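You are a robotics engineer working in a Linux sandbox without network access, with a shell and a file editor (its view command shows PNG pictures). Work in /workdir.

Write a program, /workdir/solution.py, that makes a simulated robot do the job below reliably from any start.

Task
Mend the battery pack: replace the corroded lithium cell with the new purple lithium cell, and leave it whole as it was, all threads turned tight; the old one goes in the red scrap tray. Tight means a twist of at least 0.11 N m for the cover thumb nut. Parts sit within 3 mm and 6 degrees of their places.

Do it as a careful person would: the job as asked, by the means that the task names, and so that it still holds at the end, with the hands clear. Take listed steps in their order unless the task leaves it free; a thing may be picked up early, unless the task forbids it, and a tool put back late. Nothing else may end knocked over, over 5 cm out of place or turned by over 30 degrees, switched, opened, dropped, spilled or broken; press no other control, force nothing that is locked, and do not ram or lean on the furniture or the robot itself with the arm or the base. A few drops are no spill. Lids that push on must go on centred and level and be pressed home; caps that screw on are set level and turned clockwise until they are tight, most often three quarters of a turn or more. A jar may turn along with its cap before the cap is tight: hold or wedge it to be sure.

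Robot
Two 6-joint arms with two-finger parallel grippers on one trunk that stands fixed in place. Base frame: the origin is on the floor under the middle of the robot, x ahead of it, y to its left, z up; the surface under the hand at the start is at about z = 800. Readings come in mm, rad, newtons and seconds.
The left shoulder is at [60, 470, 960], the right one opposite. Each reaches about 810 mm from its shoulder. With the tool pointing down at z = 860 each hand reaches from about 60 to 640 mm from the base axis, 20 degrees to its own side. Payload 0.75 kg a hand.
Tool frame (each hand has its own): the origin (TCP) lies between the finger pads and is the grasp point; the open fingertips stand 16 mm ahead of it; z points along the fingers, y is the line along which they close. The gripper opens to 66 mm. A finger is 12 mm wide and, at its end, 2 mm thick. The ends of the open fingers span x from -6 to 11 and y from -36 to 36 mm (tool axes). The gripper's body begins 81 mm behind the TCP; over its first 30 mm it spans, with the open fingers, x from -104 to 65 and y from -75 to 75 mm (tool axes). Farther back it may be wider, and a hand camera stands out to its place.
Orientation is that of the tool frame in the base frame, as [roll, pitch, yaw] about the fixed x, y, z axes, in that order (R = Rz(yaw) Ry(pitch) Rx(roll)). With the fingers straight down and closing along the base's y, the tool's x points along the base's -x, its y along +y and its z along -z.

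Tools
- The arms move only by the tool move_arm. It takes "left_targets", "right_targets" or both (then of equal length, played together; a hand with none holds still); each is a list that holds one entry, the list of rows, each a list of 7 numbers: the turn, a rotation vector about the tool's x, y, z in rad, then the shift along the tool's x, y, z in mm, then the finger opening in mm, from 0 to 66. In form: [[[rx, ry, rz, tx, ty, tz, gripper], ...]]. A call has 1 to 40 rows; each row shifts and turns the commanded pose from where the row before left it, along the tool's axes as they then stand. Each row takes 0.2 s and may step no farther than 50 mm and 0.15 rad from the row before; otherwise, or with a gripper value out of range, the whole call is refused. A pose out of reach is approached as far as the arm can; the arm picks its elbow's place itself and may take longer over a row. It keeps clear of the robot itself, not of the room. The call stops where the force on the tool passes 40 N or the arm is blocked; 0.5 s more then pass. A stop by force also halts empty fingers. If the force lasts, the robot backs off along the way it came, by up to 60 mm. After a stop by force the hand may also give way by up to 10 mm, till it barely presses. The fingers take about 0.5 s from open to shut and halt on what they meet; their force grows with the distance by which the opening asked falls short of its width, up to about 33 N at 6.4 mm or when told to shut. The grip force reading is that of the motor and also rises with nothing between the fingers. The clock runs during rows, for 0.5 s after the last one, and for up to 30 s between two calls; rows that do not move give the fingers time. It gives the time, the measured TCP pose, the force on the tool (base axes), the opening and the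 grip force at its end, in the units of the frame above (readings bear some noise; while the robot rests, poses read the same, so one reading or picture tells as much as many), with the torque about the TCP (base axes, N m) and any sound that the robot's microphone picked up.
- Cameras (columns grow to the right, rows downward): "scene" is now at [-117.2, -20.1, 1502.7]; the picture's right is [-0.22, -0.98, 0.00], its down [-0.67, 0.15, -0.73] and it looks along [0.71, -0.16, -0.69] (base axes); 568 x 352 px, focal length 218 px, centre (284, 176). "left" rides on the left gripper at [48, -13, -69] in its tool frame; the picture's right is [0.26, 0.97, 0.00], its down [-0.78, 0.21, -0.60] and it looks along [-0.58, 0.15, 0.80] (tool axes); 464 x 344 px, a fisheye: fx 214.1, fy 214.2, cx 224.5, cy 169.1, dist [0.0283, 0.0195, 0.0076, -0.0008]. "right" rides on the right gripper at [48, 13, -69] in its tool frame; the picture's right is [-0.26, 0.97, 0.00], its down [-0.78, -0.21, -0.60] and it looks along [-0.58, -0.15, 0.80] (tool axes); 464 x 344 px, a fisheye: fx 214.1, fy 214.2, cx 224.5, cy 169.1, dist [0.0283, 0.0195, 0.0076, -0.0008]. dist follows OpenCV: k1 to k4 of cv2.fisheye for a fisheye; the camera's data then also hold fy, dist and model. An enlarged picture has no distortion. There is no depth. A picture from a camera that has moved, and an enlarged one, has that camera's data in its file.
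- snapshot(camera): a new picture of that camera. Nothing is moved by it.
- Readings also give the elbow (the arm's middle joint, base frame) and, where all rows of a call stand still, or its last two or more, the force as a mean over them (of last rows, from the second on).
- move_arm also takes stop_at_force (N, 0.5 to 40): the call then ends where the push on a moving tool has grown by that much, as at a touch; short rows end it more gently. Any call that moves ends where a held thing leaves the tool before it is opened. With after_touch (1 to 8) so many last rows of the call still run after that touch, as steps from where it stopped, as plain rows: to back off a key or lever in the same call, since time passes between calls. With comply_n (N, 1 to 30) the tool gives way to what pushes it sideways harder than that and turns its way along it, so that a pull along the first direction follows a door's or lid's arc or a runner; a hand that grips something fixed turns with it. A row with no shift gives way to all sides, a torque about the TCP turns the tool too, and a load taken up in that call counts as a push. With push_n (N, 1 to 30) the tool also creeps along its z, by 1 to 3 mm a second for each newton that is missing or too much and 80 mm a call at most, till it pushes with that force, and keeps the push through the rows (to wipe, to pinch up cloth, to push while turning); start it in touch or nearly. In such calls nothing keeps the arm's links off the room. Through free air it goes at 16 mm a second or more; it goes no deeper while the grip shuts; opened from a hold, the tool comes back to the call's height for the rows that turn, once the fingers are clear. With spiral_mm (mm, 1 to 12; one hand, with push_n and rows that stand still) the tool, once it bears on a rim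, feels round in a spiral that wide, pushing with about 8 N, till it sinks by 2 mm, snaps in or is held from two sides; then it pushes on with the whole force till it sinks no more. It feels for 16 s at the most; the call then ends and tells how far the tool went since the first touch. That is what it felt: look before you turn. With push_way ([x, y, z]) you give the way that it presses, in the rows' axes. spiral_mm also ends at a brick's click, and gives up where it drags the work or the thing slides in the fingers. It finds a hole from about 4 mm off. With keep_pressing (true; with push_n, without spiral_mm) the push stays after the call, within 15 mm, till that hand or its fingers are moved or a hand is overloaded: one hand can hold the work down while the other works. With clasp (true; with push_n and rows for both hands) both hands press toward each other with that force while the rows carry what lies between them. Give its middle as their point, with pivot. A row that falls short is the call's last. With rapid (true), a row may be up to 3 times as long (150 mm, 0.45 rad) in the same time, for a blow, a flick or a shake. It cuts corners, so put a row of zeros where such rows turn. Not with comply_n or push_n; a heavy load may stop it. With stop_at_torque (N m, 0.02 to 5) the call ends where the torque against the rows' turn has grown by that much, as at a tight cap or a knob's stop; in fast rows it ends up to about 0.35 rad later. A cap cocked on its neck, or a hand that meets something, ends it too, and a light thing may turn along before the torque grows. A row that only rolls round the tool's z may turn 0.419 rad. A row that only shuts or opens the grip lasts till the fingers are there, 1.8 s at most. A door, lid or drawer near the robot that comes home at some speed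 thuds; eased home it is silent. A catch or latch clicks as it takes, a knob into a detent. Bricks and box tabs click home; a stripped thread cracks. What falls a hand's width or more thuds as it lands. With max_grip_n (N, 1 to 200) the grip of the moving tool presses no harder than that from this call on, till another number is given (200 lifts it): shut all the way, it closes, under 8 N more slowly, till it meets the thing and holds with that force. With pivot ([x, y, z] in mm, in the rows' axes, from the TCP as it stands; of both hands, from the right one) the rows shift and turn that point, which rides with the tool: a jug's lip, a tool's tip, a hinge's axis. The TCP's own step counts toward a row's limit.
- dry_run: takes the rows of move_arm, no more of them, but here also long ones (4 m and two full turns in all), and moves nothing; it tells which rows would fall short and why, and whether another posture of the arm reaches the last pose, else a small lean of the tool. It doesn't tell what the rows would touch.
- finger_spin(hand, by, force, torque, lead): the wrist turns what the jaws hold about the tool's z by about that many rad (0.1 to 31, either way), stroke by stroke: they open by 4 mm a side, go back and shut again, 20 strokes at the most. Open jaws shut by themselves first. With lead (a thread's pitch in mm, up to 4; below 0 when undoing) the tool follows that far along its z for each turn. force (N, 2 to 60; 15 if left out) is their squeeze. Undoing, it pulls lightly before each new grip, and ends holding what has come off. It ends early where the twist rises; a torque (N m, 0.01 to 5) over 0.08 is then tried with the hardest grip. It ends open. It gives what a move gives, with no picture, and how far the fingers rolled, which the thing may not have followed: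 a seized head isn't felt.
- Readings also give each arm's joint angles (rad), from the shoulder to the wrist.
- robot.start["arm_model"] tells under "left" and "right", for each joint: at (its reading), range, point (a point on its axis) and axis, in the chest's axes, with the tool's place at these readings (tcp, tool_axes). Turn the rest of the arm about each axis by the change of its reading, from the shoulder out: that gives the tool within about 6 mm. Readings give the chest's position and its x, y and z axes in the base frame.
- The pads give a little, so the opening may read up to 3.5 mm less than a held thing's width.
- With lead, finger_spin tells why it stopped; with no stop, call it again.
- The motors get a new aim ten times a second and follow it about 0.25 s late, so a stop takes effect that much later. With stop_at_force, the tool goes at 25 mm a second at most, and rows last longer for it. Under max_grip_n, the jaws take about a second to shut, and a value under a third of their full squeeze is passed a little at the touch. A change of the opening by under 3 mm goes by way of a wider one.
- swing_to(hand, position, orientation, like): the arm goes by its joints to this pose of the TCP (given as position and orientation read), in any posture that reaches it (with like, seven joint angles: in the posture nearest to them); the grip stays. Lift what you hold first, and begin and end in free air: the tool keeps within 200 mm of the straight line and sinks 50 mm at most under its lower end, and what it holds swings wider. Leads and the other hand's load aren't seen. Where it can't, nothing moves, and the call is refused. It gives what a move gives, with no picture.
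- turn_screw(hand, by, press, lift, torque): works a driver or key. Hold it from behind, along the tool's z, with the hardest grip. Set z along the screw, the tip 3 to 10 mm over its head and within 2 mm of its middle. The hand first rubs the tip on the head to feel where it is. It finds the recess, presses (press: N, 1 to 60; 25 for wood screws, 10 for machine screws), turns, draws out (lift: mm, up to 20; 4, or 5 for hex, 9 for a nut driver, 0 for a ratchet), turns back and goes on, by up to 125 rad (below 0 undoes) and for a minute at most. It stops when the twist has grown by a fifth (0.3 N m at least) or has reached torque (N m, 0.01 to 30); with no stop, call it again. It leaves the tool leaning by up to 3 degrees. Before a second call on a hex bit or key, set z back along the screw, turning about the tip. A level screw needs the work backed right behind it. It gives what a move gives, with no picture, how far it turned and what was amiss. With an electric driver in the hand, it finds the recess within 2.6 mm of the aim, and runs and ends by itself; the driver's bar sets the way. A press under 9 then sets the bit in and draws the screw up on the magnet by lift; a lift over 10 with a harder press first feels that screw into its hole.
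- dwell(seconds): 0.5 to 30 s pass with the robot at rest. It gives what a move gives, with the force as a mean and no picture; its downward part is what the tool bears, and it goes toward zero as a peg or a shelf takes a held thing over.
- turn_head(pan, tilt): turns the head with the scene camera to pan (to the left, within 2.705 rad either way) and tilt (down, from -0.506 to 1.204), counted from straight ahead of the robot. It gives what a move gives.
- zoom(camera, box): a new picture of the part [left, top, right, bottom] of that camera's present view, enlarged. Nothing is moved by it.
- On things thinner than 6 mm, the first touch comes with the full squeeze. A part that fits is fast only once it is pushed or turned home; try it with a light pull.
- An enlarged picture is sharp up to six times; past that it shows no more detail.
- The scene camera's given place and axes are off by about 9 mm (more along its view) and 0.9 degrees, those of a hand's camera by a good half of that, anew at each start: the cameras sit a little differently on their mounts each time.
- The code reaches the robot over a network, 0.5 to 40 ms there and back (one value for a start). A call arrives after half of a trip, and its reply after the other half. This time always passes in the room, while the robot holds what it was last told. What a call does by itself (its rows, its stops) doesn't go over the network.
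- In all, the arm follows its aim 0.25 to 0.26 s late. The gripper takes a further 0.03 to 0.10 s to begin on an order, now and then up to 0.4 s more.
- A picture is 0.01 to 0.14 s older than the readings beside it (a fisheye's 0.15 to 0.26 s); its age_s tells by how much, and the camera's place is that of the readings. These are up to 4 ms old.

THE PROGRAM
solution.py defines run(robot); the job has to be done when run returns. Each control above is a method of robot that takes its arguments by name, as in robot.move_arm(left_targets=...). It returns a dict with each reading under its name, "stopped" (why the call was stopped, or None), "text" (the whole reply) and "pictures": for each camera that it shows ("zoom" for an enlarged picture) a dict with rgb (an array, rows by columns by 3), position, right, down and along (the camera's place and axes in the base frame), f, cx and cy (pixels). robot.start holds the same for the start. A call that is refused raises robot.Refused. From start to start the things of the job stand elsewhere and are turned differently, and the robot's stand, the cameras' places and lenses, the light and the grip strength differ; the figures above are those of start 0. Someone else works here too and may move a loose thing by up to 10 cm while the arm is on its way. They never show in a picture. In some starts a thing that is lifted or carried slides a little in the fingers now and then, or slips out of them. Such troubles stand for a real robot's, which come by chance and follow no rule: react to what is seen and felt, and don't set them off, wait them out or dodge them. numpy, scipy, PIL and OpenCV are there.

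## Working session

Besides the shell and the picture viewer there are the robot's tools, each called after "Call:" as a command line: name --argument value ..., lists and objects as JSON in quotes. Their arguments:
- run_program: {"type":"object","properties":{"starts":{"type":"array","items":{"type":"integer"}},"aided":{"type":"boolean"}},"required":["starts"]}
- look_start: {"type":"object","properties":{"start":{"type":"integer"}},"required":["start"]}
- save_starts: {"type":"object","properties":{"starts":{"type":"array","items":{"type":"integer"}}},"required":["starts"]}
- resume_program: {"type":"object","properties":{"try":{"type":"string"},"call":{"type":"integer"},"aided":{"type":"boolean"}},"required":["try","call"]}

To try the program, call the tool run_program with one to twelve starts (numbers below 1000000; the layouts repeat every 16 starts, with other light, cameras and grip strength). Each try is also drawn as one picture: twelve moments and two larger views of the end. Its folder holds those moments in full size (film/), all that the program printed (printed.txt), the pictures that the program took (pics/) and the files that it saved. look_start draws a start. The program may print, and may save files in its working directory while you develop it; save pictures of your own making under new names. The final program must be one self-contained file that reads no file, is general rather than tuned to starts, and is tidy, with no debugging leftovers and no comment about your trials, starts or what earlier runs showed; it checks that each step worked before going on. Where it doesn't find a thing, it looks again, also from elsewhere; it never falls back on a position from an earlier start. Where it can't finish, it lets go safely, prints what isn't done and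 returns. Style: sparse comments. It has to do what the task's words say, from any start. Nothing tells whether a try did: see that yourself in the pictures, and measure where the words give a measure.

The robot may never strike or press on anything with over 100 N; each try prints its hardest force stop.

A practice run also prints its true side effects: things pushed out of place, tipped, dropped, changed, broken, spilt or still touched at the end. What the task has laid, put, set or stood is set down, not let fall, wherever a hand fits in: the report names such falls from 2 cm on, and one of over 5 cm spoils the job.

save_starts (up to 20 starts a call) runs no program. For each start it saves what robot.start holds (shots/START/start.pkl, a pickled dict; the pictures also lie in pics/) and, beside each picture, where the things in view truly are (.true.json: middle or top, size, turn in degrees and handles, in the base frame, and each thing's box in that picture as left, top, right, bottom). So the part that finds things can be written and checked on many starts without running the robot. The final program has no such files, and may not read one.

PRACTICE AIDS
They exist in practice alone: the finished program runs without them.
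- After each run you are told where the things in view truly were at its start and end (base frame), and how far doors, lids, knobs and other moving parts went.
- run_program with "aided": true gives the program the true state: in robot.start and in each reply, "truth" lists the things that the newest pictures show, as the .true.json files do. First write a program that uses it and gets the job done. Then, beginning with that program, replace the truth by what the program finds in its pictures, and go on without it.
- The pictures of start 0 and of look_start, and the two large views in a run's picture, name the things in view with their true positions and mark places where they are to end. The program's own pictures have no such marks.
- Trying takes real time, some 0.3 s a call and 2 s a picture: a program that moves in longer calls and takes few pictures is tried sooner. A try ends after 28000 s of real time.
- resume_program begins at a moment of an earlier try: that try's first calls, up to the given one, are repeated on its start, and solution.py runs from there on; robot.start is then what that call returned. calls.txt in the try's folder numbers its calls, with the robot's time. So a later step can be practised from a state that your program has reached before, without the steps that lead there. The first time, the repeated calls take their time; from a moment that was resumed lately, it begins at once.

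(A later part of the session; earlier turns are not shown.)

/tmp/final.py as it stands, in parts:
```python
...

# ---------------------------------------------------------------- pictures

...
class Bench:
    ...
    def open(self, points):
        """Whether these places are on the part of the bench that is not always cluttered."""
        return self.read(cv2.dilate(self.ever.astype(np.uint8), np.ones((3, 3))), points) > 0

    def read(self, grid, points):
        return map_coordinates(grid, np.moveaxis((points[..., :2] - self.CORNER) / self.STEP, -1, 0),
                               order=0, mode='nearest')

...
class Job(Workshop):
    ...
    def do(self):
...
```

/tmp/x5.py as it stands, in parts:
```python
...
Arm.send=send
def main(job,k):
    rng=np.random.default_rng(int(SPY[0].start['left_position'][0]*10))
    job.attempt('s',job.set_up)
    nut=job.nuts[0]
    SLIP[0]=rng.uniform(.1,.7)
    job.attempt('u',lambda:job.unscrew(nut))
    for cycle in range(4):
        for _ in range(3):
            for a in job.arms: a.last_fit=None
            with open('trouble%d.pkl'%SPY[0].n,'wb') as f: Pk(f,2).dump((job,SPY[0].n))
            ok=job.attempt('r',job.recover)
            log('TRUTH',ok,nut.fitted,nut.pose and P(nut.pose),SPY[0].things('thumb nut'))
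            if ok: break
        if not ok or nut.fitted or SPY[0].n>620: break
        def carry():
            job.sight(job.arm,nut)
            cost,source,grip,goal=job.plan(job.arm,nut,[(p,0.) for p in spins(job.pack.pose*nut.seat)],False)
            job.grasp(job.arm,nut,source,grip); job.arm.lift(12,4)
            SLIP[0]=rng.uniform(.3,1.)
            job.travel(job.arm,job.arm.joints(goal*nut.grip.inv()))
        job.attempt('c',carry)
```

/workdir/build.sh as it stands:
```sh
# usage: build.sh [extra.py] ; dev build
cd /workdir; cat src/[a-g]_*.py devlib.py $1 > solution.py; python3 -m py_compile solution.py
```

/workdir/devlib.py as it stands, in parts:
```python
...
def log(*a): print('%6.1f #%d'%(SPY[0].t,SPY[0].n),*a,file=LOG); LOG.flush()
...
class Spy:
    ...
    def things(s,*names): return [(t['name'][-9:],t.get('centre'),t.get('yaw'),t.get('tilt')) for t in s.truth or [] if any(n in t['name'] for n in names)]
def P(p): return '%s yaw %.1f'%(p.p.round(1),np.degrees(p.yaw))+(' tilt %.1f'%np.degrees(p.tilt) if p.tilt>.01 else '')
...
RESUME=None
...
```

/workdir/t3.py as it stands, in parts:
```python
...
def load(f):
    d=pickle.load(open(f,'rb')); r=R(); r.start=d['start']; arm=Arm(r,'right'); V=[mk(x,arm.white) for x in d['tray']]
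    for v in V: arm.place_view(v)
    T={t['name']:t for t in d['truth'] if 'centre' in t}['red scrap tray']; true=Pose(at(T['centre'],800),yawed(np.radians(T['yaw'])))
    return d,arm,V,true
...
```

```bash
cd /workdir && python3 - <<'E'
import pickle,numpy as np
keys=[]
for k in (0,12):
    s=pickle.load(open('shots/%d/start.pkl'%k,'rb')); keys.append([*map(float,s['left_position']),float(s['pictures']['scene']['f']),float(s['pictures']['left']['cx'])])
print(keys)
x=open('/tmp/x5.py').read().replace('def main(job,k):','def rehearse(job,k):').replace('SPY[0].n>620','SPY[0].n>520')
x+='''
KEYS=%r
_run=run
def run(robot):
    global RESUME
    if robot.start['t']>10: RESUME=('053_start9',0,'trouble319'); Job.made_way=[]
    _run(robot)
def main(job,k):
    s=SPY[0].start
    if RESUME: return log('TRUTH',job.nuts[0].fallen,P(job.nuts[0].pose),SPY[0].things('thumb nut'))
    if np.abs(np.array(KEYS)-[*s['left_position'],s['pictures']['scene']['f'],s['pictures']['left']['cx']]).sum(1).min()<.3: return rehearse(job,k)
    job.do(k)
'''%keys
open('/tmp/x6.py','w').write(x)
E
ls runs/053_start9/*.pkl; sh build.sh /tmp/x6.py; python3 final.py /tmp/final.py; sed -n '319,321p' runs/053_start9/calls.txt
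```

```text
[[304.7, 180.2, 1122.2, 218.3, 224.5], [371.0, 307.4, 1051.1, 278.8, 224.5]]
runs/053_start9/fits.pkl
runs/053_start9/trouble156.pkl
runs/053_start9/trouble191.pkl
runs/053_start9/trouble261.pkl
runs/053_start9/trouble319.pkl
runs/053_start9/trouble399.pkl
runs/053_start9/trouble472.pkl
once numpy
once __call__
once __mul__
undefined set() 1859 lines
319 356.7 s move_arm
320 357.5 s swing_to
321 358.2 s move_arm
```

Call:
run_program --starts '[101,95,0,12,74,75,76,77]'

```text
start 101: the program ran to its end; ended at 1300 s after 1150 calls; force stops 0; side effects: none; picture: runs/054_start101/film.png
truly, at the start (base frame, mm): battery case middle [410.0, 46.0, 849.0], turned -123.0 degrees; purple lithium cell middle [432.0, -180.0, 832.0], turned -22.0 degrees; orange battery cover middle [410.0, 46.0, 865.0], turned -123.0 degrees; cover thumb nut middle [435.0, 85.0, 894.0], turned -123.0 degrees; cover thumb nut middle [384.0, 6.0, 894.0], turned -123.0 degrees; red scrap tray top [320.0, -90.0, 804.0], turned 86.0 degrees; red scrap tray middle [320.0, -90.0, 812.0], turned 86.0 degrees; steel parts dish middle [570.0, -100.0, 821.0], turned -90.0 degrees; purple spare board middle [495.0, 295.0, 804.0], turned -113.0 degrees; pliers middle [581.0, 229.0, 807.0], turned 2.0 degrees
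truly, at the end (base frame, mm): battery case middle [408.0, 45.0, 849.0], turned -123.0 degrees; orange battery cover middle [407.0, 44.0, 865.0], turned -123.0 degrees; cover thumb nut middle [434.0, 85.0, 894.0], turned 80.0 degrees; cover thumb nut middle [383.0, 5.0, 894.0], turned 114.0 degrees; corroded lithium cell middle [317.0, -95.0, 836.0], turned -60.0 degrees; red scrap tray top [320.0, -91.0, 804.0], turned 86.0 degrees; purple spare board middle [495.0, 295.0, 804.0], turned -113.0 degrees; red scrap tray middle [320.0, -91.0, 812.0], turned 86.0 degrees; wing nut middle [508.0, 535.0, 807.0], turned -50.0 degrees; silver rechargeable cell middle [540.0, 330.0, 807.0], turned 169.0 degrees; large washer middle [503.0, 575.0, 801.0], turned -10.0 degrees; circuit board with a cold joint middle [550.0, 470.0, 806.0], turned -84.0 degrees; blue rechargeable cell middle [570.0, 330.0, 807.0], turned 174.0 degrees
truly, parts that move: parts scale tare button slides from 0 (shut) to 2 (open) mm: -0 at the start, -0 to -0 on the way, -0 at the end; charger spring contact slides from 0 (shut) to 4 (open) mm: -0 at the start, -0 to -0 on the way, -0 at the end; top drawer unit drawer slides from 0 (shut) to 455 (open) mm: 0 at the start, 0 to 0 on the way, 0 at the end
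done

start 95: the program ran to its end; ended at 1318 s after 1174 calls; force stops 0; side effects: none; picture: runs/054_start95/film.png
truly, at the start (base frame, mm): battery case middle [362.0, -10.0, 849.0], turned -35.0 degrees; purple lithium cell middle [455.0, -117.0, 832.0], turned -90.0 degrees; orange battery cover middle [362.0, -10.0, 865.0], turned -35.0 degrees; cover thumb nut middle [324.0, 17.0, 894.0], turned -35.0 degrees; cover thumb nut middle [400.0, -37.0, 894.0], turned -35.0 degrees; red scrap tray top [365.0, -145.0, 804.0], turned 58.0 degrees; red scrap tray middle [365.0, -145.0, 812.0], turned 58.0 degrees; purple spare board middle [495.0, 245.0, 804.0], turned -113.0 degrees; pliers middle [581.0, 179.0, 807.0], turned 2.0 degrees; silver rechargeable cell middle [540.0, 280.0, 807.0], turned 169.0 degrees; parts scale middle [610.0, 80.0, 809.0], turned -90.0 degrees; blue rechargeable cell middle [570.0, 280.0, 807.0], turned 174.0 degrees; green rechargeable cell middle [600.0, 280.0, 807.0], turned 180.0 degrees; steel parts dish middle [570.0, -150.0, 821.0], turned -90.0 degrees; flux pen middle [604.0, 337.0, 807.0], turned -97.0 degrees; circuit board with a cold joint middle [550.0, 420.0, 806.0], turned -84.0 degrees
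truly, at the end (base frame, mm): battery case middle [362.0, -9.0, 849.0], turned -33.0 degrees; orange battery cover middle [363.0, -10.0, 865.0], turned -33.0 degrees; cover thumb nut middle [323.0, 17.0, 894.0], turned 144.0 degrees; cover thumb nut middle [402.0, -35.0, 894.0], turned -79.0 degrees; corroded lithium cell middle [365.0, -146.0, 836.0], turned -63.0 degrees; red scrap tray top [365.0, -145.0, 804.0], turned 58.0 degrees; wing nut middle [508.0, 485.0, 807.0], turned -50.0 degrees; red scrap tray middle [365.0, -145.0, 812.0], turned 58.0 degrees; purple spare board middle [495.0, 245.0, 804.0], turned -113.0 degrees; large washer middle [503.0, 525.0, 801.0], turned -10.0 degrees; circuit board with a cold joint middle [550.0, 420.0, 806.0], turned -84.0 degrees; silver rechargeable cell middle [540.0, 280.0, 807.0], turned 169.0 degrees; blue rechargeable cell middle [570.0, 280.0, 807.0], turned 174.0 degrees; brass wool tip cleaner middle [560.0, 535.0, 814.0], turned -90.0 degrees
truly, parts that move: parts scale tare button slides from 0 (shut) to 2 (open) mm: -0 at the start, -0 to -0 on the way, -0 at the end; top drawer unit drawer slides from 0 (shut) to 455 (open) mm: 0 at the start, 0 to 0 on the way, 0 at the end; charger spring contact slides from 0 (shut) to 4 (open) mm: -0 at the start, -0 to -0 on the way, -0 at the end
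done

start 0: the program ran to its end; ended at 466 s after 352 calls; force stops 0; side effects: none; picture: runs/054_start0/film.png
truly, at the start (base frame, mm): battery case middle [356.0, 79.0, 849.0], turned -86.0 degrees; purple lithium cell middle [330.0, -83.0, 832.0], turned 130.0 degrees; orange battery cover middle [356.0, 79.0, 865.0], turned -86.0 degrees; cover thumb nut middle [353.0, 125.0, 894.0], turned -86.0 degrees; cover thumb nut middle [360.0, 32.0, 894.0], turned -86.0 degrees; red scrap tray top [421.0, -153.0, 804.0], turned -9.0 degrees; red scrap tray middle [421.0, -153.0, 812.0], turned -9.0 degrees; steel parts dish middle [570.0, -100.0, 821.0], turned -90.0 degrees; parts scale tare button middle [524.0, 75.0, 819.0], slid to -0.0 (shut 0.0, open 2.0); purple spare board middle [495.0, 295.0, 804.0], turned -113.0 degrees; parts scale middle [610.0, 130.0, 809.0], turned -90.0 degrees; pliers middle [581.0, 229.0, 807.0], turned 2.0 degrees; silver rechargeable cell middle [540.0, 330.0, 807.0], turned 169.0 degrees; blue rechargeable cell middle [570.0, 330.0, 807.0], turned 174.0 degrees
truly, at the end (base frame, mm): battery case middle [353.0, 79.0, 849.0], turned -90.0 degrees; purple lithium cell middle [330.0, -83.0, 832.0], turned 130.0 degrees; orange battery cover middle [353.0, 79.0, 865.0], turned -90.0 degrees; cover thumb nut middle [353.0, 126.0, 894.0], turned -90.0 degrees; cover thumb nut middle [338.0, 123.0, 897.0], turned -65.0 degrees; red scrap tray top [421.0, -153.0, 804.0], turned -9.0 degrees; parts scale tare button middle [524.0, 75.0, 819.0], slid to -0.0 (shut 0.0, open 2.0); purple spare board middle [495.0, 295.0, 804.0], turned -113.0 degrees; pliers middle [581.0, 229.0, 807.0], turned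 2.0 degrees; parts scale middle [610.0, 130.0, 809.0], turned -90.0 degrees; silver rechargeable cell middle [540.0, 330.0, 807.0], turned 169.0 degrees; red scrap tray middle [421.0, -153.0, 812.0], turned -9.0 degrees; blue rechargeable cell middle [570.0, 330.0, 807.0], turned 174.0 degrees; steel parts dish middle [570.0, -100.0, 821.0], turned -90.0 degrees; green rechargeable cell middle [600.0, 330.0, 807.0], turned 180.0 degrees; flux pen middle [604.0, 387.0, 807.0], turned -97.0 degrees
truly, parts that move: parts scale tare button slides from 0 (shut) to 2 (open) mm: -0 at the start, -0 to -0 on the way, -0 at the end; top drawer unit drawer slides from 0 (shut) to 455 (open) mm: 0 at the start, 0 to 0 on the way, 0 at the end
u: thumb nut 1 left the fingers
r: thumb nut 1 is not where it was
c: thumb nut 1 left the fingers
r: thumb nut 1 is not where it was
r: the fingers did not get round thumb nut 1
r: the fingers did not get round thumb nut 1

start 12: the program ran to its end; ended at 490 s after 451 calls; force stops 3, the hardest at 52 N; side effects: pack nut is still touched; picture: runs/054_start12/film.png
truly, at the start (base frame, mm): battery case middle [322.0, 161.0, 849.0], turned -95.0 degrees; purple lithium cell middle [413.0, 71.0, 832.0], turned 27.0 degrees; orange battery cover middle [322.0, 161.0, 865.0], turned -95.0 degrees; cover thumb nut middle [326.0, 208.0, 894.0], turned -95.0 degrees; cover thumb nut middle [318.0, 114.0, 894.0], turned -95.0 degrees; red scrap tray top [319.0, -94.0, 804.0], turned 25.0 degrees; red scrap tray middle [319.0, -94.0, 812.0], turned 25.0 degrees; purple spare board middle [495.0, 295.0, 804.0], turned -113.0 degrees; silver rechargeable cell middle [540.0, 330.0, 807.0], turned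 169.0 degrees; blue rechargeable cell middle [570.0, 330.0, 807.0], turned 174.0 degrees; parts scale tare button middle [524.0, 75.0, 819.0], slid to -0.0 (shut 0.0, open 2.0); pliers middle [581.0, 229.0, 807.0], turned 2.0 degrees; green rechargeable cell middle [600.0, 330.0, 807.0], turned 180.0 degrees; circuit board with a cold joint middle [550.0, 470.0, 806.0], turned -84.0 degrees; flux pen middle [604.0, 387.0, 807.0], turned -97.0 degrees; steel parts dish middle [570.0, -100.0, 821.0], turned -90.0 degrees
truly, at the end (base frame, mm): battery case middle [332.0, 305.0, 861.0], turned -89.0 degrees; purple lithium cell middle [413.0, 71.0, 832.0], turned 27.0 degrees; orange battery cover middle [334.0, 302.0, 878.0], turned -89.0 degrees; cover thumb nut middle [345.0, 273.0, 900.0], turned -89.0 degrees; cover thumb nut middle [336.0, 248.0, 895.0], turned -75.0 degrees; red scrap tray top [319.0, -94.0, 804.0], turned 25.0 degrees; purple spare board middle [495.0, 295.0, 804.0], turned -113.0 degrees; silver rechargeable cell middle [540.0, 330.0, 807.0], turned 169.0 degrees; pliers middle [581.0, 229.0, 807.0], turned 2.0 degrees; blue rechargeable cell middle [570.0, 330.0, 807.0], turned 174.0 degrees; green rechargeable cell middle [600.0, 330.0, 807.0], turned 180.0 degrees; parts scale middle [610.0, 130.0, 809.0], turned -90.0 degrees; circuit board with a cold joint middle [550.0, 470.0, 806.0], turned -84.0 degrees; flux pen middle [604.0, 387.0, 807.0], turned -97.0 degrees; wing nut middle [508.0, 535.0, 807.0], turned -50.0 degrees; red scrap tray middle [319.0, -94.0, 812.0], turned 25.0 degrees
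truly, parts that move: parts scale tare button slides from 0 (shut) to 2 (open) mm: -0 at the start, -0 to -0 on the way, -0 at the end
u: thumb nut 1 left the fingers
c: thumb nut 1 left the fingers
c: thumb nut 1 left the fingers
c: thumb nut 1 left the fingers
r: the arm met something on its way
r: the arm met something on its way
r: the arm met something on its way

start 74: the program ran to its end; ended at 1311 s after 1182 calls; force stops 0; side effects: none; picture: runs/054_start74/film.png
truly, at the start (base frame, mm): battery case middle [444.0, -121.0, 849.0], turned -89.0 degrees; purple lithium cell middle [325.0, -87.0, 832.0], turned -143.0 degrees; orange battery cover middle [444.0, -121.0, 865.0], turned -89.0 degrees; cover thumb nut middle [443.0, -74.0, 894.0], turned -89.0 degrees; cover thumb nut middle [446.0, -168.0, 894.0], turned -89.0 degrees; red scrap tray top [293.0, -205.0, 804.0], turned 88.0 degrees; parts scale tare button middle [524.0, -25.0, 819.0], slid to -0.0 (shut 0.0, open 2.0); purple spare board middle [495.0, 195.0, 804.0], turned -113.0 degrees; red scrap tray middle [293.0, -205.0, 812.0], turned 88.0 degrees; pliers middle [581.0, 129.0, 807.0], turned 2.0 degrees; silver rechargeable cell middle [540.0, 230.0, 807.0], turned 169.0 degrees; parts scale middle [610.0, 30.0, 809.0], turned -90.0 degrees; blue rechargeable cell middle [570.0, 230.0, 807.0], turned 174.0 degrees; steel parts dish middle [570.0, -200.0, 821.0], turned -90.0 degrees; green rechargeable cell middle [600.0, 230.0, 807.0], turned -180.0 degrees; flux pen middle [604.0, 287.0, 807.0], turned -97.0 degrees
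truly, at the end (base frame, mm): battery case middle [444.0, -121.0, 849.0], turned -90.0 degrees; purple lithium cell middle [445.0, -122.0, 838.0], turned -146.0 degrees; orange battery cover middle [445.0, -122.0, 865.0], turned -90.0 degrees; cover thumb nut middle [444.0, -74.0, 894.0], turned 65.0 degrees; cover thumb nut middle [444.0, -168.0, 894.0], turned -127.0 degrees; corroded lithium cell middle [290.0, -202.0, 836.0], turned -83.0 degrees; red scrap tray top [293.0, -205.0, 804.0], turned 88.0 degrees; red scrap tray middle [293.0, -205.0, 812.0], turned 88.0 degrees; wing nut middle [508.0, 435.0, 807.0], turned -50.0 degrees; large nut middle [488.0, 510.0, 803.0], turned -90.0 degrees; large washer middle [503.0, 475.0, 801.0], turned -10.0 degrees; circuit board with a cold joint middle [550.0, 370.0, 806.0], turned -84.0 degrees; purple spare board middle [495.0, 195.0, 804.0], turned -113.0 degrees; brass wool tip cleaner middle [560.0, 485.0, 814.0], turned -90.0 degrees; silver rechargeable cell middle [540.0, 230.0, 807.0], turned 169.0 degrees; blue rechargeable cell middle [570.0, 230.0, 807.0], turned 174.0 degrees
truly, parts that move: parts scale tare button slides from 0 (shut) to 2 (open) mm: -0 at the start, -0 to -0 on the way, -0 at the end
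done

start 75: the program ran to its end; ended at 1068 s after 954 calls; force stops 0; side effects: none; picture: runs/054_start75/film.png
truly, at the start (base frame, mm): battery case middle [300.0, 198.0, 849.0], turned -79.0 degrees; purple lithium cell middle [269.0, 76.0, 832.0], turned 1.0 degrees; orange battery cover middle [300.0, 198.0, 865.0], turned -79.0 degrees; cover thumb nut middle [291.0, 244.0, 894.0], turned -79.0 degrees; cover thumb nut middle [309.0, 151.0, 894.0], turned -79.0 degrees; red scrap tray top [322.0, -53.0, 804.0], turned 148.0 degrees; purple spare board middle [495.0, 345.0, 804.0], turned -113.0 degrees; silver rechargeable cell middle [540.0, 380.0, 807.0], turned 169.0 degrees; circuit board with a cold joint middle [550.0, 520.0, 806.0], turned -84.0 degrees; blue rechargeable cell middle [570.0, 380.0, 807.0], turned 174.0 degrees; green rechargeable cell middle [600.0, 380.0, 807.0], turned -180.0 degrees; fume fan switch middle [729.0, 500.0, 958.0], turned to -10.0 degrees (shut -10.0, open 10.0)
truly, at the end (base frame, mm): battery case middle [288.0, 218.0, 849.0], turned -82.0 degrees; purple lithium cell middle [289.0, 217.0, 838.0], turned -26.0 degrees; orange battery cover middle [289.0, 217.0, 865.0], turned -82.0 degrees; cover thumb nut middle [282.0, 264.0, 894.0], turned -35.0 degrees; cover thumb nut middle [295.0, 171.0, 894.0], turned -161.0 degrees; corroded lithium cell middle [319.0, -54.0, 836.0], turned -68.0 degrees; red scrap tray top [322.0, -53.0, 804.0], turned 148.0 degrees; purple spare board middle [495.0, 345.0, 804.0], turned -113.0 degrees; silver rechargeable cell middle [540.0, 380.0, 807.0], turned 169.0 degrees; blue rechargeable cell middle [570.0, 380.0, 807.0], turned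 174.0 degrees; circuit board with a cold joint middle [550.0, 520.0, 806.0], turned -84.0 degrees; pliers middle [581.0, 279.0, 807.0], turned 2.0 degrees; green rechargeable cell middle [600.0, 380.0, 807.0], turned -180.0 degrees; red scrap tray middle [322.0, -53.0, 812.0], turned 148.0 degrees; flux pen middle [604.0, 437.0, 807.0], turned -97.0 degrees; parts scale tare button middle [524.0, 125.0, 819.0], slid to -0.0 (shut 0.0, open 2.0)
truly, parts that move: fume fan switch turns from -10 (shut) to 10 (open) degrees: -10 at the start, -10 to -10 on the way, -10 at the end; parts scale tare button slides from 0 (shut) to 2 (open) mm: -0 at the start, -0 to -0 on the way, -0 at the end; top drawer unit drawer slides from 0 (shut) to 455 (open) mm: 0 at the start, 0 to 0 on the way, 0 at the end
done

start 76: the program ran to its end; ended at 1169 s after 1060 calls; force stops 0; side effects: none; picture: runs/054_start76/film.png
truly, at the start (base frame, mm): battery case middle [322.0, 161.0, 849.0], turned -95.0 degrees; purple lithium cell middle [413.0, 71.0, 832.0], turned 27.0 degrees; orange battery cover middle [322.0, 161.0, 865.0], turned -95.0 degrees; cover thumb nut middle [326.0, 208.0, 894.0], turned -95.0 degrees; cover thumb nut middle [318.0, 114.0, 894.0], turned -95.0 degrees; red scrap tray top [319.0, -94.0, 804.0], turned 25.0 degrees; red scrap tray middle [319.0, -94.0, 812.0], turned 25.0 degrees; parts scale tare button middle [524.0, 75.0, 819.0], slid to -0.0 (shut 0.0, open 2.0); steel parts dish middle [570.0, -100.0, 821.0], turned -90.0 degrees; purple spare board middle [495.0, 295.0, 804.0], turned -113.0 degrees; silver rechargeable cell middle [540.0, 330.0, 807.0], turned 169.0 degrees; circuit board with a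 cold joint middle [550.0, 470.0, 806.0], turned -84.0 degrees; blue rechargeable cell middle [570.0, 330.0, 807.0], turned 174.0 degrees; wing nut middle [508.0, 535.0, 807.0], turned -50.0 degrees; green rechargeable cell middle [600.0, 330.0, 807.0], turned 180.0 degrees; flux pen middle [604.0, 387.0, 807.0], turned -97.0 degrees
truly, at the end (base frame, mm): battery case middle [322.0, 163.0, 849.0], turned -95.0 degrees; orange battery cover middle [322.0, 162.0, 865.0], turned -95.0 degrees; cover thumb nut middle [326.0, 210.0, 894.0], turned -45.0 degrees; cover thumb nut middle [318.0, 116.0, 894.0], turned -147.0 degrees; corroded lithium cell middle [317.0, -96.0, 836.0], turned -133.0 degrees; red scrap tray top [319.0, -95.0, 804.0], turned 25.0 degrees; purple spare board middle [495.0, 295.0, 804.0], turned -113.0 degrees; wing nut middle [508.0, 535.0, 807.0], turned -50.0 degrees; silver rechargeable cell middle [540.0, 330.0, 807.0], turned 169.0 degrees; red scrap tray middle [319.0, -95.0, 812.0], turned 25.0 degrees; circuit board with a cold joint middle [550.0, 470.0, 806.0], turned -84.0 degrees; large washer middle [503.0, 575.0, 801.0], turned -10.0 degrees; blue rechargeable cell middle [570.0, 330.0, 807.0], turned 174.0 degrees; brass wool tip cleaner middle [560.0, 585.0, 814.0], turned -90.0 degrees; green rechargeable cell middle [600.0, 330.0, 807.0], turned 180.0 degrees
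truly, parts that move: parts scale tare button slides from 0 (shut) to 2 (open) mm: -0 at the start, -0 to -0 on the way, -0 at the end; top drawer unit drawer slides from 0 (shut) to 455 (open) mm: 0 at the start, 0 to 0 on the way, 0 at the end; charger spring contact slides from 0 (shut) to 4 (open) mm: -0 at the start, -0 to -0 on the way, -0 at the end
putting back the cover: the cover was not where the hand could take it
done

start 77: the program ran to its end; ended at 1165 s after 1021 calls; force stops 0; side effects: none; picture: runs/054_start77/film.png
truly, at the start (base frame, mm): battery case middle [447.0, 150.0, 849.0], turned -45.0 degrees; purple lithium cell middle [497.0, -59.0, 832.0], turned 101.0 degrees; orange battery cover middle [447.0, 150.0, 865.0], turned -45.0 degrees; cover thumb nut middle [414.0, 183.0, 894.0], turned -45.0 degrees; cover thumb nut middle [480.0, 116.0, 894.0], turned -45.0 degrees; red scrap tray top [383.0, -60.0, 804.0], turned 121.0 degrees; red scrap tray middle [383.0, -60.0, 812.0], turned 121.0 degrees; purple spare board middle [545.0, 295.0, 804.0], turned -113.0 degrees; silver rechargeable cell middle [590.0, 330.0, 807.0], turned 169.0 degrees; parts scale tare button middle [574.0, 75.0, 819.0], slid to -0.0 (shut 0.0, open 2.0); pliers middle [631.0, 229.0, 807.0], turned 2.0 degrees; blue rechargeable cell middle [620.0, 330.0, 807.0], turned 174.0 degrees; steel parts dish middle [620.0, -100.0, 821.0], turned -90.0 degrees; green rechargeable cell middle [650.0, 330.0, 807.0], turned -180.0 degrees; parts scale middle [660.0, 130.0, 809.0], turned -90.0 degrees; circuit board with a cold joint middle [600.0, 470.0, 806.0], turned -84.0 degrees
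truly, at the end (base frame, mm): battery case middle [429.0, 151.0, 849.0], turned -55.0 degrees; blue contact board middle [429.0, 151.0, 878.0], turned -55.0 degrees; orange battery cover middle [430.0, 151.0, 865.0], turned -55.0 degrees; cover thumb nut middle [402.0, 190.0, 894.0], turned 115.0 degrees; cover thumb nut middle [456.0, 112.0, 894.0], turned -99.0 degrees; corroded lithium cell middle [379.0, -63.0, 836.0], turned -70.0 degrees; red scrap tray top [383.0, -60.0, 804.0], turned 121.0 degrees; purple spare board middle [545.0, 295.0, 804.0], turned -113.0 degrees; wing nut middle [558.0, 535.0, 807.0], turned -50.0 degrees; silver rechargeable cell middle [590.0, 330.0, 807.0], turned 169.0 degrees; red scrap tray middle [383.0, -60.0, 812.0], turned 121.0 degrees; large washer middle [553.0, 575.0, 801.0], turned -10.0 degrees
truly, parts that move: parts scale tare button slides from 0 (shut) to 2 (open) mm: -0 at the start, -0 to -0 on the way, -0 at the end; charger spring contact slides from 0 (shut) to 4 (open) mm: -0 at the start, -0 to -0 on the way, -0 at the end; top drawer unit drawer slides from 0 (shut) to 455 (open) mm: 0 at the start, 0 to 0 on the way, 0 at the end
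done
```

Call:
resume_program --try "053_start9" --call 319 --aided true

```text
start 9: the program ran to its end; ended at 475 s after 101 calls; force stops 0; side effects: pack cover is still touched; picture: runs/055_start9/film.png
truly, at the start (base frame, mm): battery case middle [318.0, 51.0, 849.0], turned -57.0 degrees; purple lithium cell middle [383.0, -41.0, 832.0], turned 142.0 degrees; orange battery cover middle [318.0, 51.0, 865.0], turned -57.0 degrees; cover thumb nut middle [292.0, 91.0, 894.0], turned -57.0 degrees; cover thumb nut middle [343.0, 12.0, 894.0], turned -57.0 degrees; red scrap tray top [362.0, -148.0, 804.0], turned 91.0 degrees; red scrap tray middle [362.0, -148.0, 812.0], turned 91.0 degrees; steel parts dish middle [570.0, -100.0, 821.0], turned -90.0 degrees; purple spare board middle [495.0, 295.0, 804.0], turned -113.0 degrees; pliers middle [581.0, 229.0, 807.0], turned 2.0 degrees; silver rechargeable cell middle [540.0, 330.0, 807.0], turned 169.0 degrees; parts scale middle [610.0, 130.0, 809.0], turned -90.0 degrees; blue rechargeable cell middle [570.0, 330.0, 807.0], turned 174.0 degrees; green rechargeable cell middle [600.0, 330.0, 807.0], turned 180.0 degrees; flux pen middle [604.0, 387.0, 807.0], turned -97.0 degrees; circuit board with a cold joint middle [550.0, 470.0, 806.0], turned -84.0 degrees
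truly, at the end (base frame, mm): battery case middle [327.0, 236.0, 858.0], turned -57.0 degrees; purple lithium cell middle [383.0, -41.0, 832.0], turned 142.0 degrees; orange battery cover middle [325.0, 238.0, 874.0], turned -57.0 degrees; cover thumb nut middle [298.0, 281.0, 895.0], turned -57.0 degrees; red scrap tray top [362.0, -148.0, 804.0], turned 91.0 degrees; purple spare board middle [495.0, 295.0, 804.0], turned -113.0 degrees; silver rechargeable cell middle [540.0, 330.0, 807.0], turned 169.0 degrees; pliers middle [581.0, 229.0, 807.0], turned 2.0 degrees; blue rechargeable cell middle [570.0, 330.0, 807.0], turned 174.0 degrees; green rechargeable cell middle [600.0, 330.0, 807.0], turned 180.0 degrees; parts scale middle [610.0, 130.0, 809.0], turned -90.0 degrees; flux pen middle [604.0, 387.0, 807.0], turned -97.0 degrees; circuit board with a cold joint middle [550.0, 470.0, 806.0], turned -84.0 degrees; red scrap tray middle [362.0, -148.0, 812.0], turned 91.0 degrees; cell charger middle [705.0, 330.0, 814.0], turned -90.0 degrees; steel parts dish middle [570.0, -100.0, 821.0], turned -90.0 degrees
truly, parts that move: top drawer unit drawer slides from 0 (shut) to 455 (open) mm: 0 at the start, 0 to 0 on the way, 0 at the end; parts scale tare button slides from 0 (shut) to 2 (open) mm: -0 at the start, -0 to -0 on the way, -0 at the end
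resumed: the pack met something where it was to stand
```

```bash
cd /workdir; python3 sum.py 054 2>&1 | cut -c1-230 | tail -60; for d in runs/054_start0 runs/054_start12 runs/055_start9; do echo $d; grep -a "TRUTH\|TROUBLE\|DROP\| put \|regard\| move \| grasp \|NOTE\|confirm" $d/log.txt | cut -c1-230; done
```

```text
 251.7 #220 sight left thumb nut 1 [331.6 427.5 890.4] yaw 94.5 share [0.1] moved [0.34 2.75 1.43]
 257.9 #227 sight left thumb nut 1 [333.  414.9 799.9] yaw -17.7 share [0.03] moved [ 0.75  2.85 -0.11]
 264.8 #235    seek thumb nut 1 0.83 0.50 [333.7 349.7 892.2] yaw -17.7
 264.8 #235    seek thumb nut 1 0.72 0.71 [328.1 343.8 897.5] yaw 41.6 tilt 90.0
 264.8 #235    seek thumb nut 1 0.84 0.67 [333.9 347.  885.5] yaw -18.8
 264.8 #235    seek thumb nut 1 0.93 0.17 [332.3 352.3 897.1] yaw -17.8 tilt 90.0
 271.0 #242 recover thumb nut 1 in pack [-28.6   1.6  89.6] yaw -109.1
 332.7 #302 TROUBLE c thumb nut 1 left the fingers
    
== 054_start74
    z0.9 slid 3.3:0.11 3.2:0.13 3.1:0.17 | z5.0 tight p9 2.8:0.26 | z0.6 slid 3.3:0.08 3.2:0.05 3.1:-0.02 | z4.5 tight p9 2.8:0.13 2.7:0.19 | z1.8 tight -0.4:0.00 -0.5:0.12 -0.6:0.23
== 054_start75
 332.3 #279 sight left the pack [298.2 222.1 800. ] yaw -59.8 share [0.3  0.84 0.84] moved [ 9.28  7.67 -0.11]
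 858.8 #753    peck miss [ 0.24  0.18 -0.08] depth 3.8 drift [-0.66  0.22]
    z2.3 tight 3.2:0.14 3.1:0.13 3.0:0.17 | z4.3 tight 3.1:0.10 3.0:0.13 2.9:0.19 | z3.3 tight -0.3:-0.04 -0.4:0.15 -0.4:0.25
== 054_start76
 462.8 #388 grasp the corroded cell miss [ 0.42 -0.1  -1.7 ] q [ 1.11  0.64  1.31 -0.3   1.06  1.21] lean 0.30
 646.4 #552 TROUBLE putting back the cover the cover was not where the hand could take it
 747.5 #640    peck miss [-0.24  0.07 -0.27] depth 4.1 drift [ 0.71 -0.31]
 951.6 #848    peck miss [-0.15 -0.25  0.07] depth 4.0 drift [ 0.38 -0.21]
    z4.2 tight 3.2:0.12 3.1:0.15 3.0:0.20 | z3.3 tight 3.4:0.10 3.3:0.12 3.2:0.20 | z5.2 tight p11 -0.1:0.14 -0.2:0.15
== 054_start77
 646.1 #531 regard the contact board share 0.99 [-0.97 -0.03 -5.76] [-0.35  1.31  0.12] grip [ 1.74 -0.03 26.34]
    z0.4 slid 12.4:-0.01 | z2.2 tight 3.2:0.05 2.9:0.14 2.8:0.17 | z3.2 tight 3.2:0.04 2.9:0.15 2.8:0.18 | z3.6 tight -0.2:0.09 -0.3:0.17 -0.3:0.21
== 054_start95
 536.0 #444 confirm the corroded cell 1.00 [-0.47  2.77  1.66]
1060.3 #926    peck miss [-0.11  0.16 -0.43] depth 4.1 drift [-0.39 -0.04]
    z2.8 tight 3.4:0.04 3.1:0.15 3.0:0.18 | z4.4 tight 2.8:0.09 2.7:0.12 2.6:0.17 | z2.0 tight -0.2:-0.02 -0.3:0.14 -0.4:0.16
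cal fingers                  n  13 [0.59 0.64 0.67 0.76]
cal thing                    n  13 [0.83 0.87 0.93 1.  ]
calibrated                   n  13 [0.77 0.78 0.82 0.88]
check pack                   n  18 [0.66 0.67 0.94 1.  ]
confirm the contact board    n   6 [1. 1. 1. 1.]
confirm the corroded cell    n   5 [1. 1. 1. 1.]
confirm the cover            n   7 [1. 1. 1. 1.]
confirm the new cell         n  10 [0.95 0.96 0.98 0.99]
confirm the pack             n  26 [0.94 0.98 1.   1.  ]
confirm thumb nut            n  24 [0.4  0.46 0.96 1.  ]
grasp miss                   n  76 [ 0.09  0.36  0.61 11.57]
in hand                      n  24 [0.84 0.89 0.94 1.  ]
nut height                   n  12 [3.1  3.71 4.1  4.5 ]
peck depth                   n  30 [3.8  4.1  7.15 7.8 ]
proud                        n  18 [-1.4  -0.66 -0.2   1.  ]
put height                   n  51 [-2.3 -1.7 -0.2  1.5]
regard the contact board     n  12 [0.99 0.99 1.   1.  ]
regard the corroded cell     n  11 [1. 1. 1. 1.]
regard the cover             n  13 [0.93 0.97 1.   1.  ]
regard the new cell          n  10 [0.82 0.92 0.96 0.98]
regard the pack              n   8 [0.75 0.89 0.99 1.  ]
regard thumb nut             n  15 [0.42 0.57 0.77 0.84]
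risen                        n  14 [-0.8  -0.58  0.25  1.7 ]
sight the contact board      n   6 [1. 1. 1. 1.]
sight the corroded cell      n  11 [1. 1. 1. 1.]
sight the cover              n   8 [0.86 0.87 0.98 1.  ]
sight the new cell           n  10 [0.88 0.91 0.93 0.97]
sight the pack               n  87 [0.8  0.83 0.88 0.96]
sight the scrap tray         n   6 [0.8  0.8  0.84 0.85]
sight thumb nut              n  45 [0.   0.09 0.96 1.  ]
stud                         n  12 [0.84 0.9  1.   1.  ]
watch share                  n 231 [0.95 0.99 1.   1.  ]
runs/054_start0
 174.4 #154 DROP row 8 of 14
 177.8 #155 TROUBLE u thumb nut 1 left the fingers 
 204.3 #181 move thumb nut 1 [42.85   inf]
 229.0 #193 confirm thumb nut 1 0.47 [-0.28 -1.7   1.5 ]
 229.0 #193 TROUBLE r thumb nut 1 is not where it was 
 229.0 #193 TRUTH False False [331.6  85.  898.4] yaw 126.9 tilt 90.0 []
 243.2 #203 move thumb nut 1 [40.74 74.98]
 268.1 #214 confirm thumb nut 1 0.66 [ 1.36  1.93 -4.05]
 272.2 #219 grasp thumb nut 1 miss [-0.26 -0.26  0.48] q [ 1.15  0.85  0.91 -0.51  1.89 -0.81] lean 0.72
 280.6 #226 regard thumb nut 1 share 0.55 [ 4.36  0.38 -3.88] [ -1.04 -18.64  -0.12] grip [ 6.18  0.38 19.94]
 285.6 #231 put thumb nut 1 [316. 228. 805.] yaw -45.0 tilt 34.4 z -6 F 0 14 height -2.3
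 297.3 #242 TRUTH True False [324.8 218.9 799.1] yaw -45.2 []
 312.7 #253 confirm thumb nut 1 1.00 [-0.76  1.84  0.5 ]
 316.7 #258 grasp thumb nut 1 miss [ 0.09 -0.03 -0.14] q [ 0.76  0.32  2.02 -0.    0.8   2.4 ] lean 0.00
 320.8 #262 DROP row 12 of 18
 324.9 #263 TROUBLE c thumb nut 1 left the fingers 
 351.3 #289 move thumb nut 1 [41.49   inf]
 375.6 #300 confirm thumb nut 1 0.40 [-0.17 -1.03  2.83]
 375.6 #300 TROUBLE r thumb nut 1 is not where it was 
 375.6 #300 TRUTH False False [341.9 117.5 898. ] yaw -46.5 tilt 90.0 []
 389.7 #310 move thumb nut 1 [41. inf]
 415.0 #321 confirm thumb nut 1 0.46 [ 0.44 -2.17  0.09]
 417.9 #324 grasp thumb nut 1 miss [ -0.6    3.55 -11.  ] q [ 0.66  0.27  1.8   0.62  0.95 -1.54] lean 0.52
 418.6 #325 TROUBLE r the fingers did not get round thumb nut 1 
 418.6 #325 TRUTH False False [343.5 116.9 898.9] yaw 6.3 tilt 90.0 []
 432.3 #335 move thumb nut 1 [41.74   inf]
 460.4 #346 confirm thumb nut 1 0.40 [-0.23 -2.07  0.27]
 464.9 #351 grasp thumb nut 1 miss [ 0.39  0.28 -5.53] q [ 0.65  0.31  1.75  0.6   1.03 -1.63] lean 0.52
 465.7 #352 TROUBLE r the fingers did not get round thumb nut 1 
 465.7 #352 TRUTH False False [342.5 116.9 898.5] yaw 2.9 tilt 90.0 []
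runs/054_start12
 157.4 #134 DROP row 8 of 14
 160.7 #135       NOTE move_arm None ['heard: thud']
 160.7 #135 TROUBLE u thumb nut 1 left the fingers 
 175.8 #149 move the pack [ 10.19 103.22]
 188.0 #160 confirm the pack 1.00 [ 0.19  0.24 -0.21]
 191.2 #163 grasp the pack miss [-0.57 -0.48 -0.04] q [ 0.88  0.31  1.81  0.    1.03 -0.64] lean 0.00
 200.2 #170 regard the pack share 1.00 [0.6  0.31 0.36] [ 0.12 -0.1  -0.14] grip [ 1.98 -0.31 73.27]
 202.6 #173 put the pack [336. 376. 800.] yaw 93.2 z -1 F -2 18 height 0.3
 217.6 #186 TRUTH True False [333.2 242.5 799.9] yaw 37.4 []
 228.3 #197 confirm thumb nut 1 0.93 [ 0.2   0.56 -0.13]
 233.8 #204 grasp thumb nut 1 miss [-0.1   0.1   0.38] q [0.71 0.26 2.12 0.01 0.76 0.82] lean 0.00
 237.9 #208 DROP row 8 of 14
 241.3 #209 TROUBLE c thumb nut 1 left the fingers 
 271.0 #242 move thumb nut 1 [14.71   inf]
 280.6 #253 confirm thumb nut 1 1.00 [-0.57  1.61  2.1 ]
 283.0 #256 grasp thumb nut 1 miss [-0.09  0.01 -0.02] q [ 0.43 -0.1   2.23 -0.    1.02 -1.01] lean 0.00
 290.3 #263 regard thumb nut 1 share 0.76 [ 0.11  0.08 -1.4 ] [-0.16  0.67  0.03] grip [-0.15  0.08 19.24]
 295.7 #268 put thumb nut 1 [356. 228. 800.] yaw -45.0 z -6 F 2 16 height -1.2
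 307.0 #279 TRUTH True False [356.7 227.3 800.2] yaw -47.4 []
 319.6 #290 confirm thumb nut 1 0.94 [0.61 0.61 0.09]
 325.1 #297 grasp thumb nut 1 miss [0.32 0.02 0.17] q [ 0.71  0.33  2.01 -0.    0.8   0.63] lean 0.00
 329.0 #301 DROP row 11 of 16
 332.7 #302 TROUBLE c thumb nut 1 left the fingers 
 362.4 #335 move thumb nut 1 [17.87   inf]
 372.0 #346 confirm thumb nut 1 1.00 [-0.3   1.28  1.22]
 374.4 #349 grasp thumb nut 1 miss [ 0.38 -0.04 -0.06] q [ 0.33 -0.12  2.25 -0.    1.02 -1.3 ] lean 0.00
 382.8 #357 regard thumb nut 1 share 0.82 [ 1.08  0.2  -2.6 ] [-0.05 -1.27  0.01] grip [-1.19  0.2  19.78]
 388.1 #362 put thumb nut 1 [364. 228. 800.] yaw -45.0 z -6 F 3 17 height -1.7
 399.6 #373 TRUTH True False [364.1 228.  800.2] yaw -40.9 []
 412.5 #384 confirm thumb nut 1 0.97 [ 0.5   0.66 -0.62]
 415.2 #387 grasp thumb nut 1 miss [-0.08  0.31  0.17] q [0.69 0.34 1.99 0.   0.81 0.7 ] lean 0.00
 419.1 #391 DROP row 9 of 15
 422.6 #392 TROUBLE c thumb nut 1 left the fingers 
 452.6 #425 move thumb nut 1 [40.23   inf]
 474.8 #437 confirm thumb nut 1 0.62 [-0.26  1.61 -4.98]
 479.0 #442 grasp thumb nut 1 miss [-0.14  0.34  0.09] q [ 0.71  0.35  1.8  -0.31  1.65 -0.4 ] lean 0.72
 485.0 #447       NOTE move_arm stopped in row 9 (left hand): the force on the tool passed its limit at 52 N (the readings are from after the stop); the commanded pose is now the measured one ['stopped in row 9 (left hand): the fo
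 485.0 #447 TROUBLE r the arm met something on its way 
 485.0 #447 TRUTH False False [333.3 336.6 900.9] yaw -69.6 tilt 89.9 []
 487.2 #449       NOTE move_arm stopped in row 3 (left hand): the force on the tool passed its limit at 45 N (the readings are from after the stop); the commanded pose is now the measured one ['stopped in row 3 (left hand): the fo
 487.2 #449 TROUBLE r the arm met something on its way 
 487.2 #449 TRUTH False False [333.3 336.6 900.9] yaw -69.6 tilt 89.9 []
 489.5 #451       NOTE move_arm stopped in row 3 (left hand): the force on the tool passed its limit at 52 N (the readings are from after the stop); the commanded pose is now the measured one ['stopped in row 3 (left hand): the fo
 489.5 #451 TROUBLE r the arm met something on its way 
 489.5 #451 TRUTH False False [333.3 336.6 900.9] yaw -69.6 tilt 89.9 []
runs/055_start9
 439.6 #392 move the pack [4.07  inf]
 459.2 #405 confirm the pack 1.00 [-0.14  0.48 -0.08]
 464.0 #410 grasp the pack miss [0.51 0.02 0.42] q [ 1.01  0.57  1.38 -0.01  1.2   0.04] lean 0.01
 472.2 #417 regard the pack share 0.98 [-0.31  0.23  0.24] [ 0.2  -0.57  0.28] grip [ 1.55  0.23 73.03]
 475.5 #420 put the pack [328. 232. 800.] yaw -55.7 z -1 F 11 30 height 8.6
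 475.5 #420 TROUBLE resumed the pack met something where it was to stand 
 475.5 #420 TRUTH True [349.5  14.7 800. ] yaw -68.6 [('thumb nut', [298.0, 281.0, 895.0], -57.0, 9), ('thumb nut', [332.0, 190.0, 809.0], -54.0, 89)]
```

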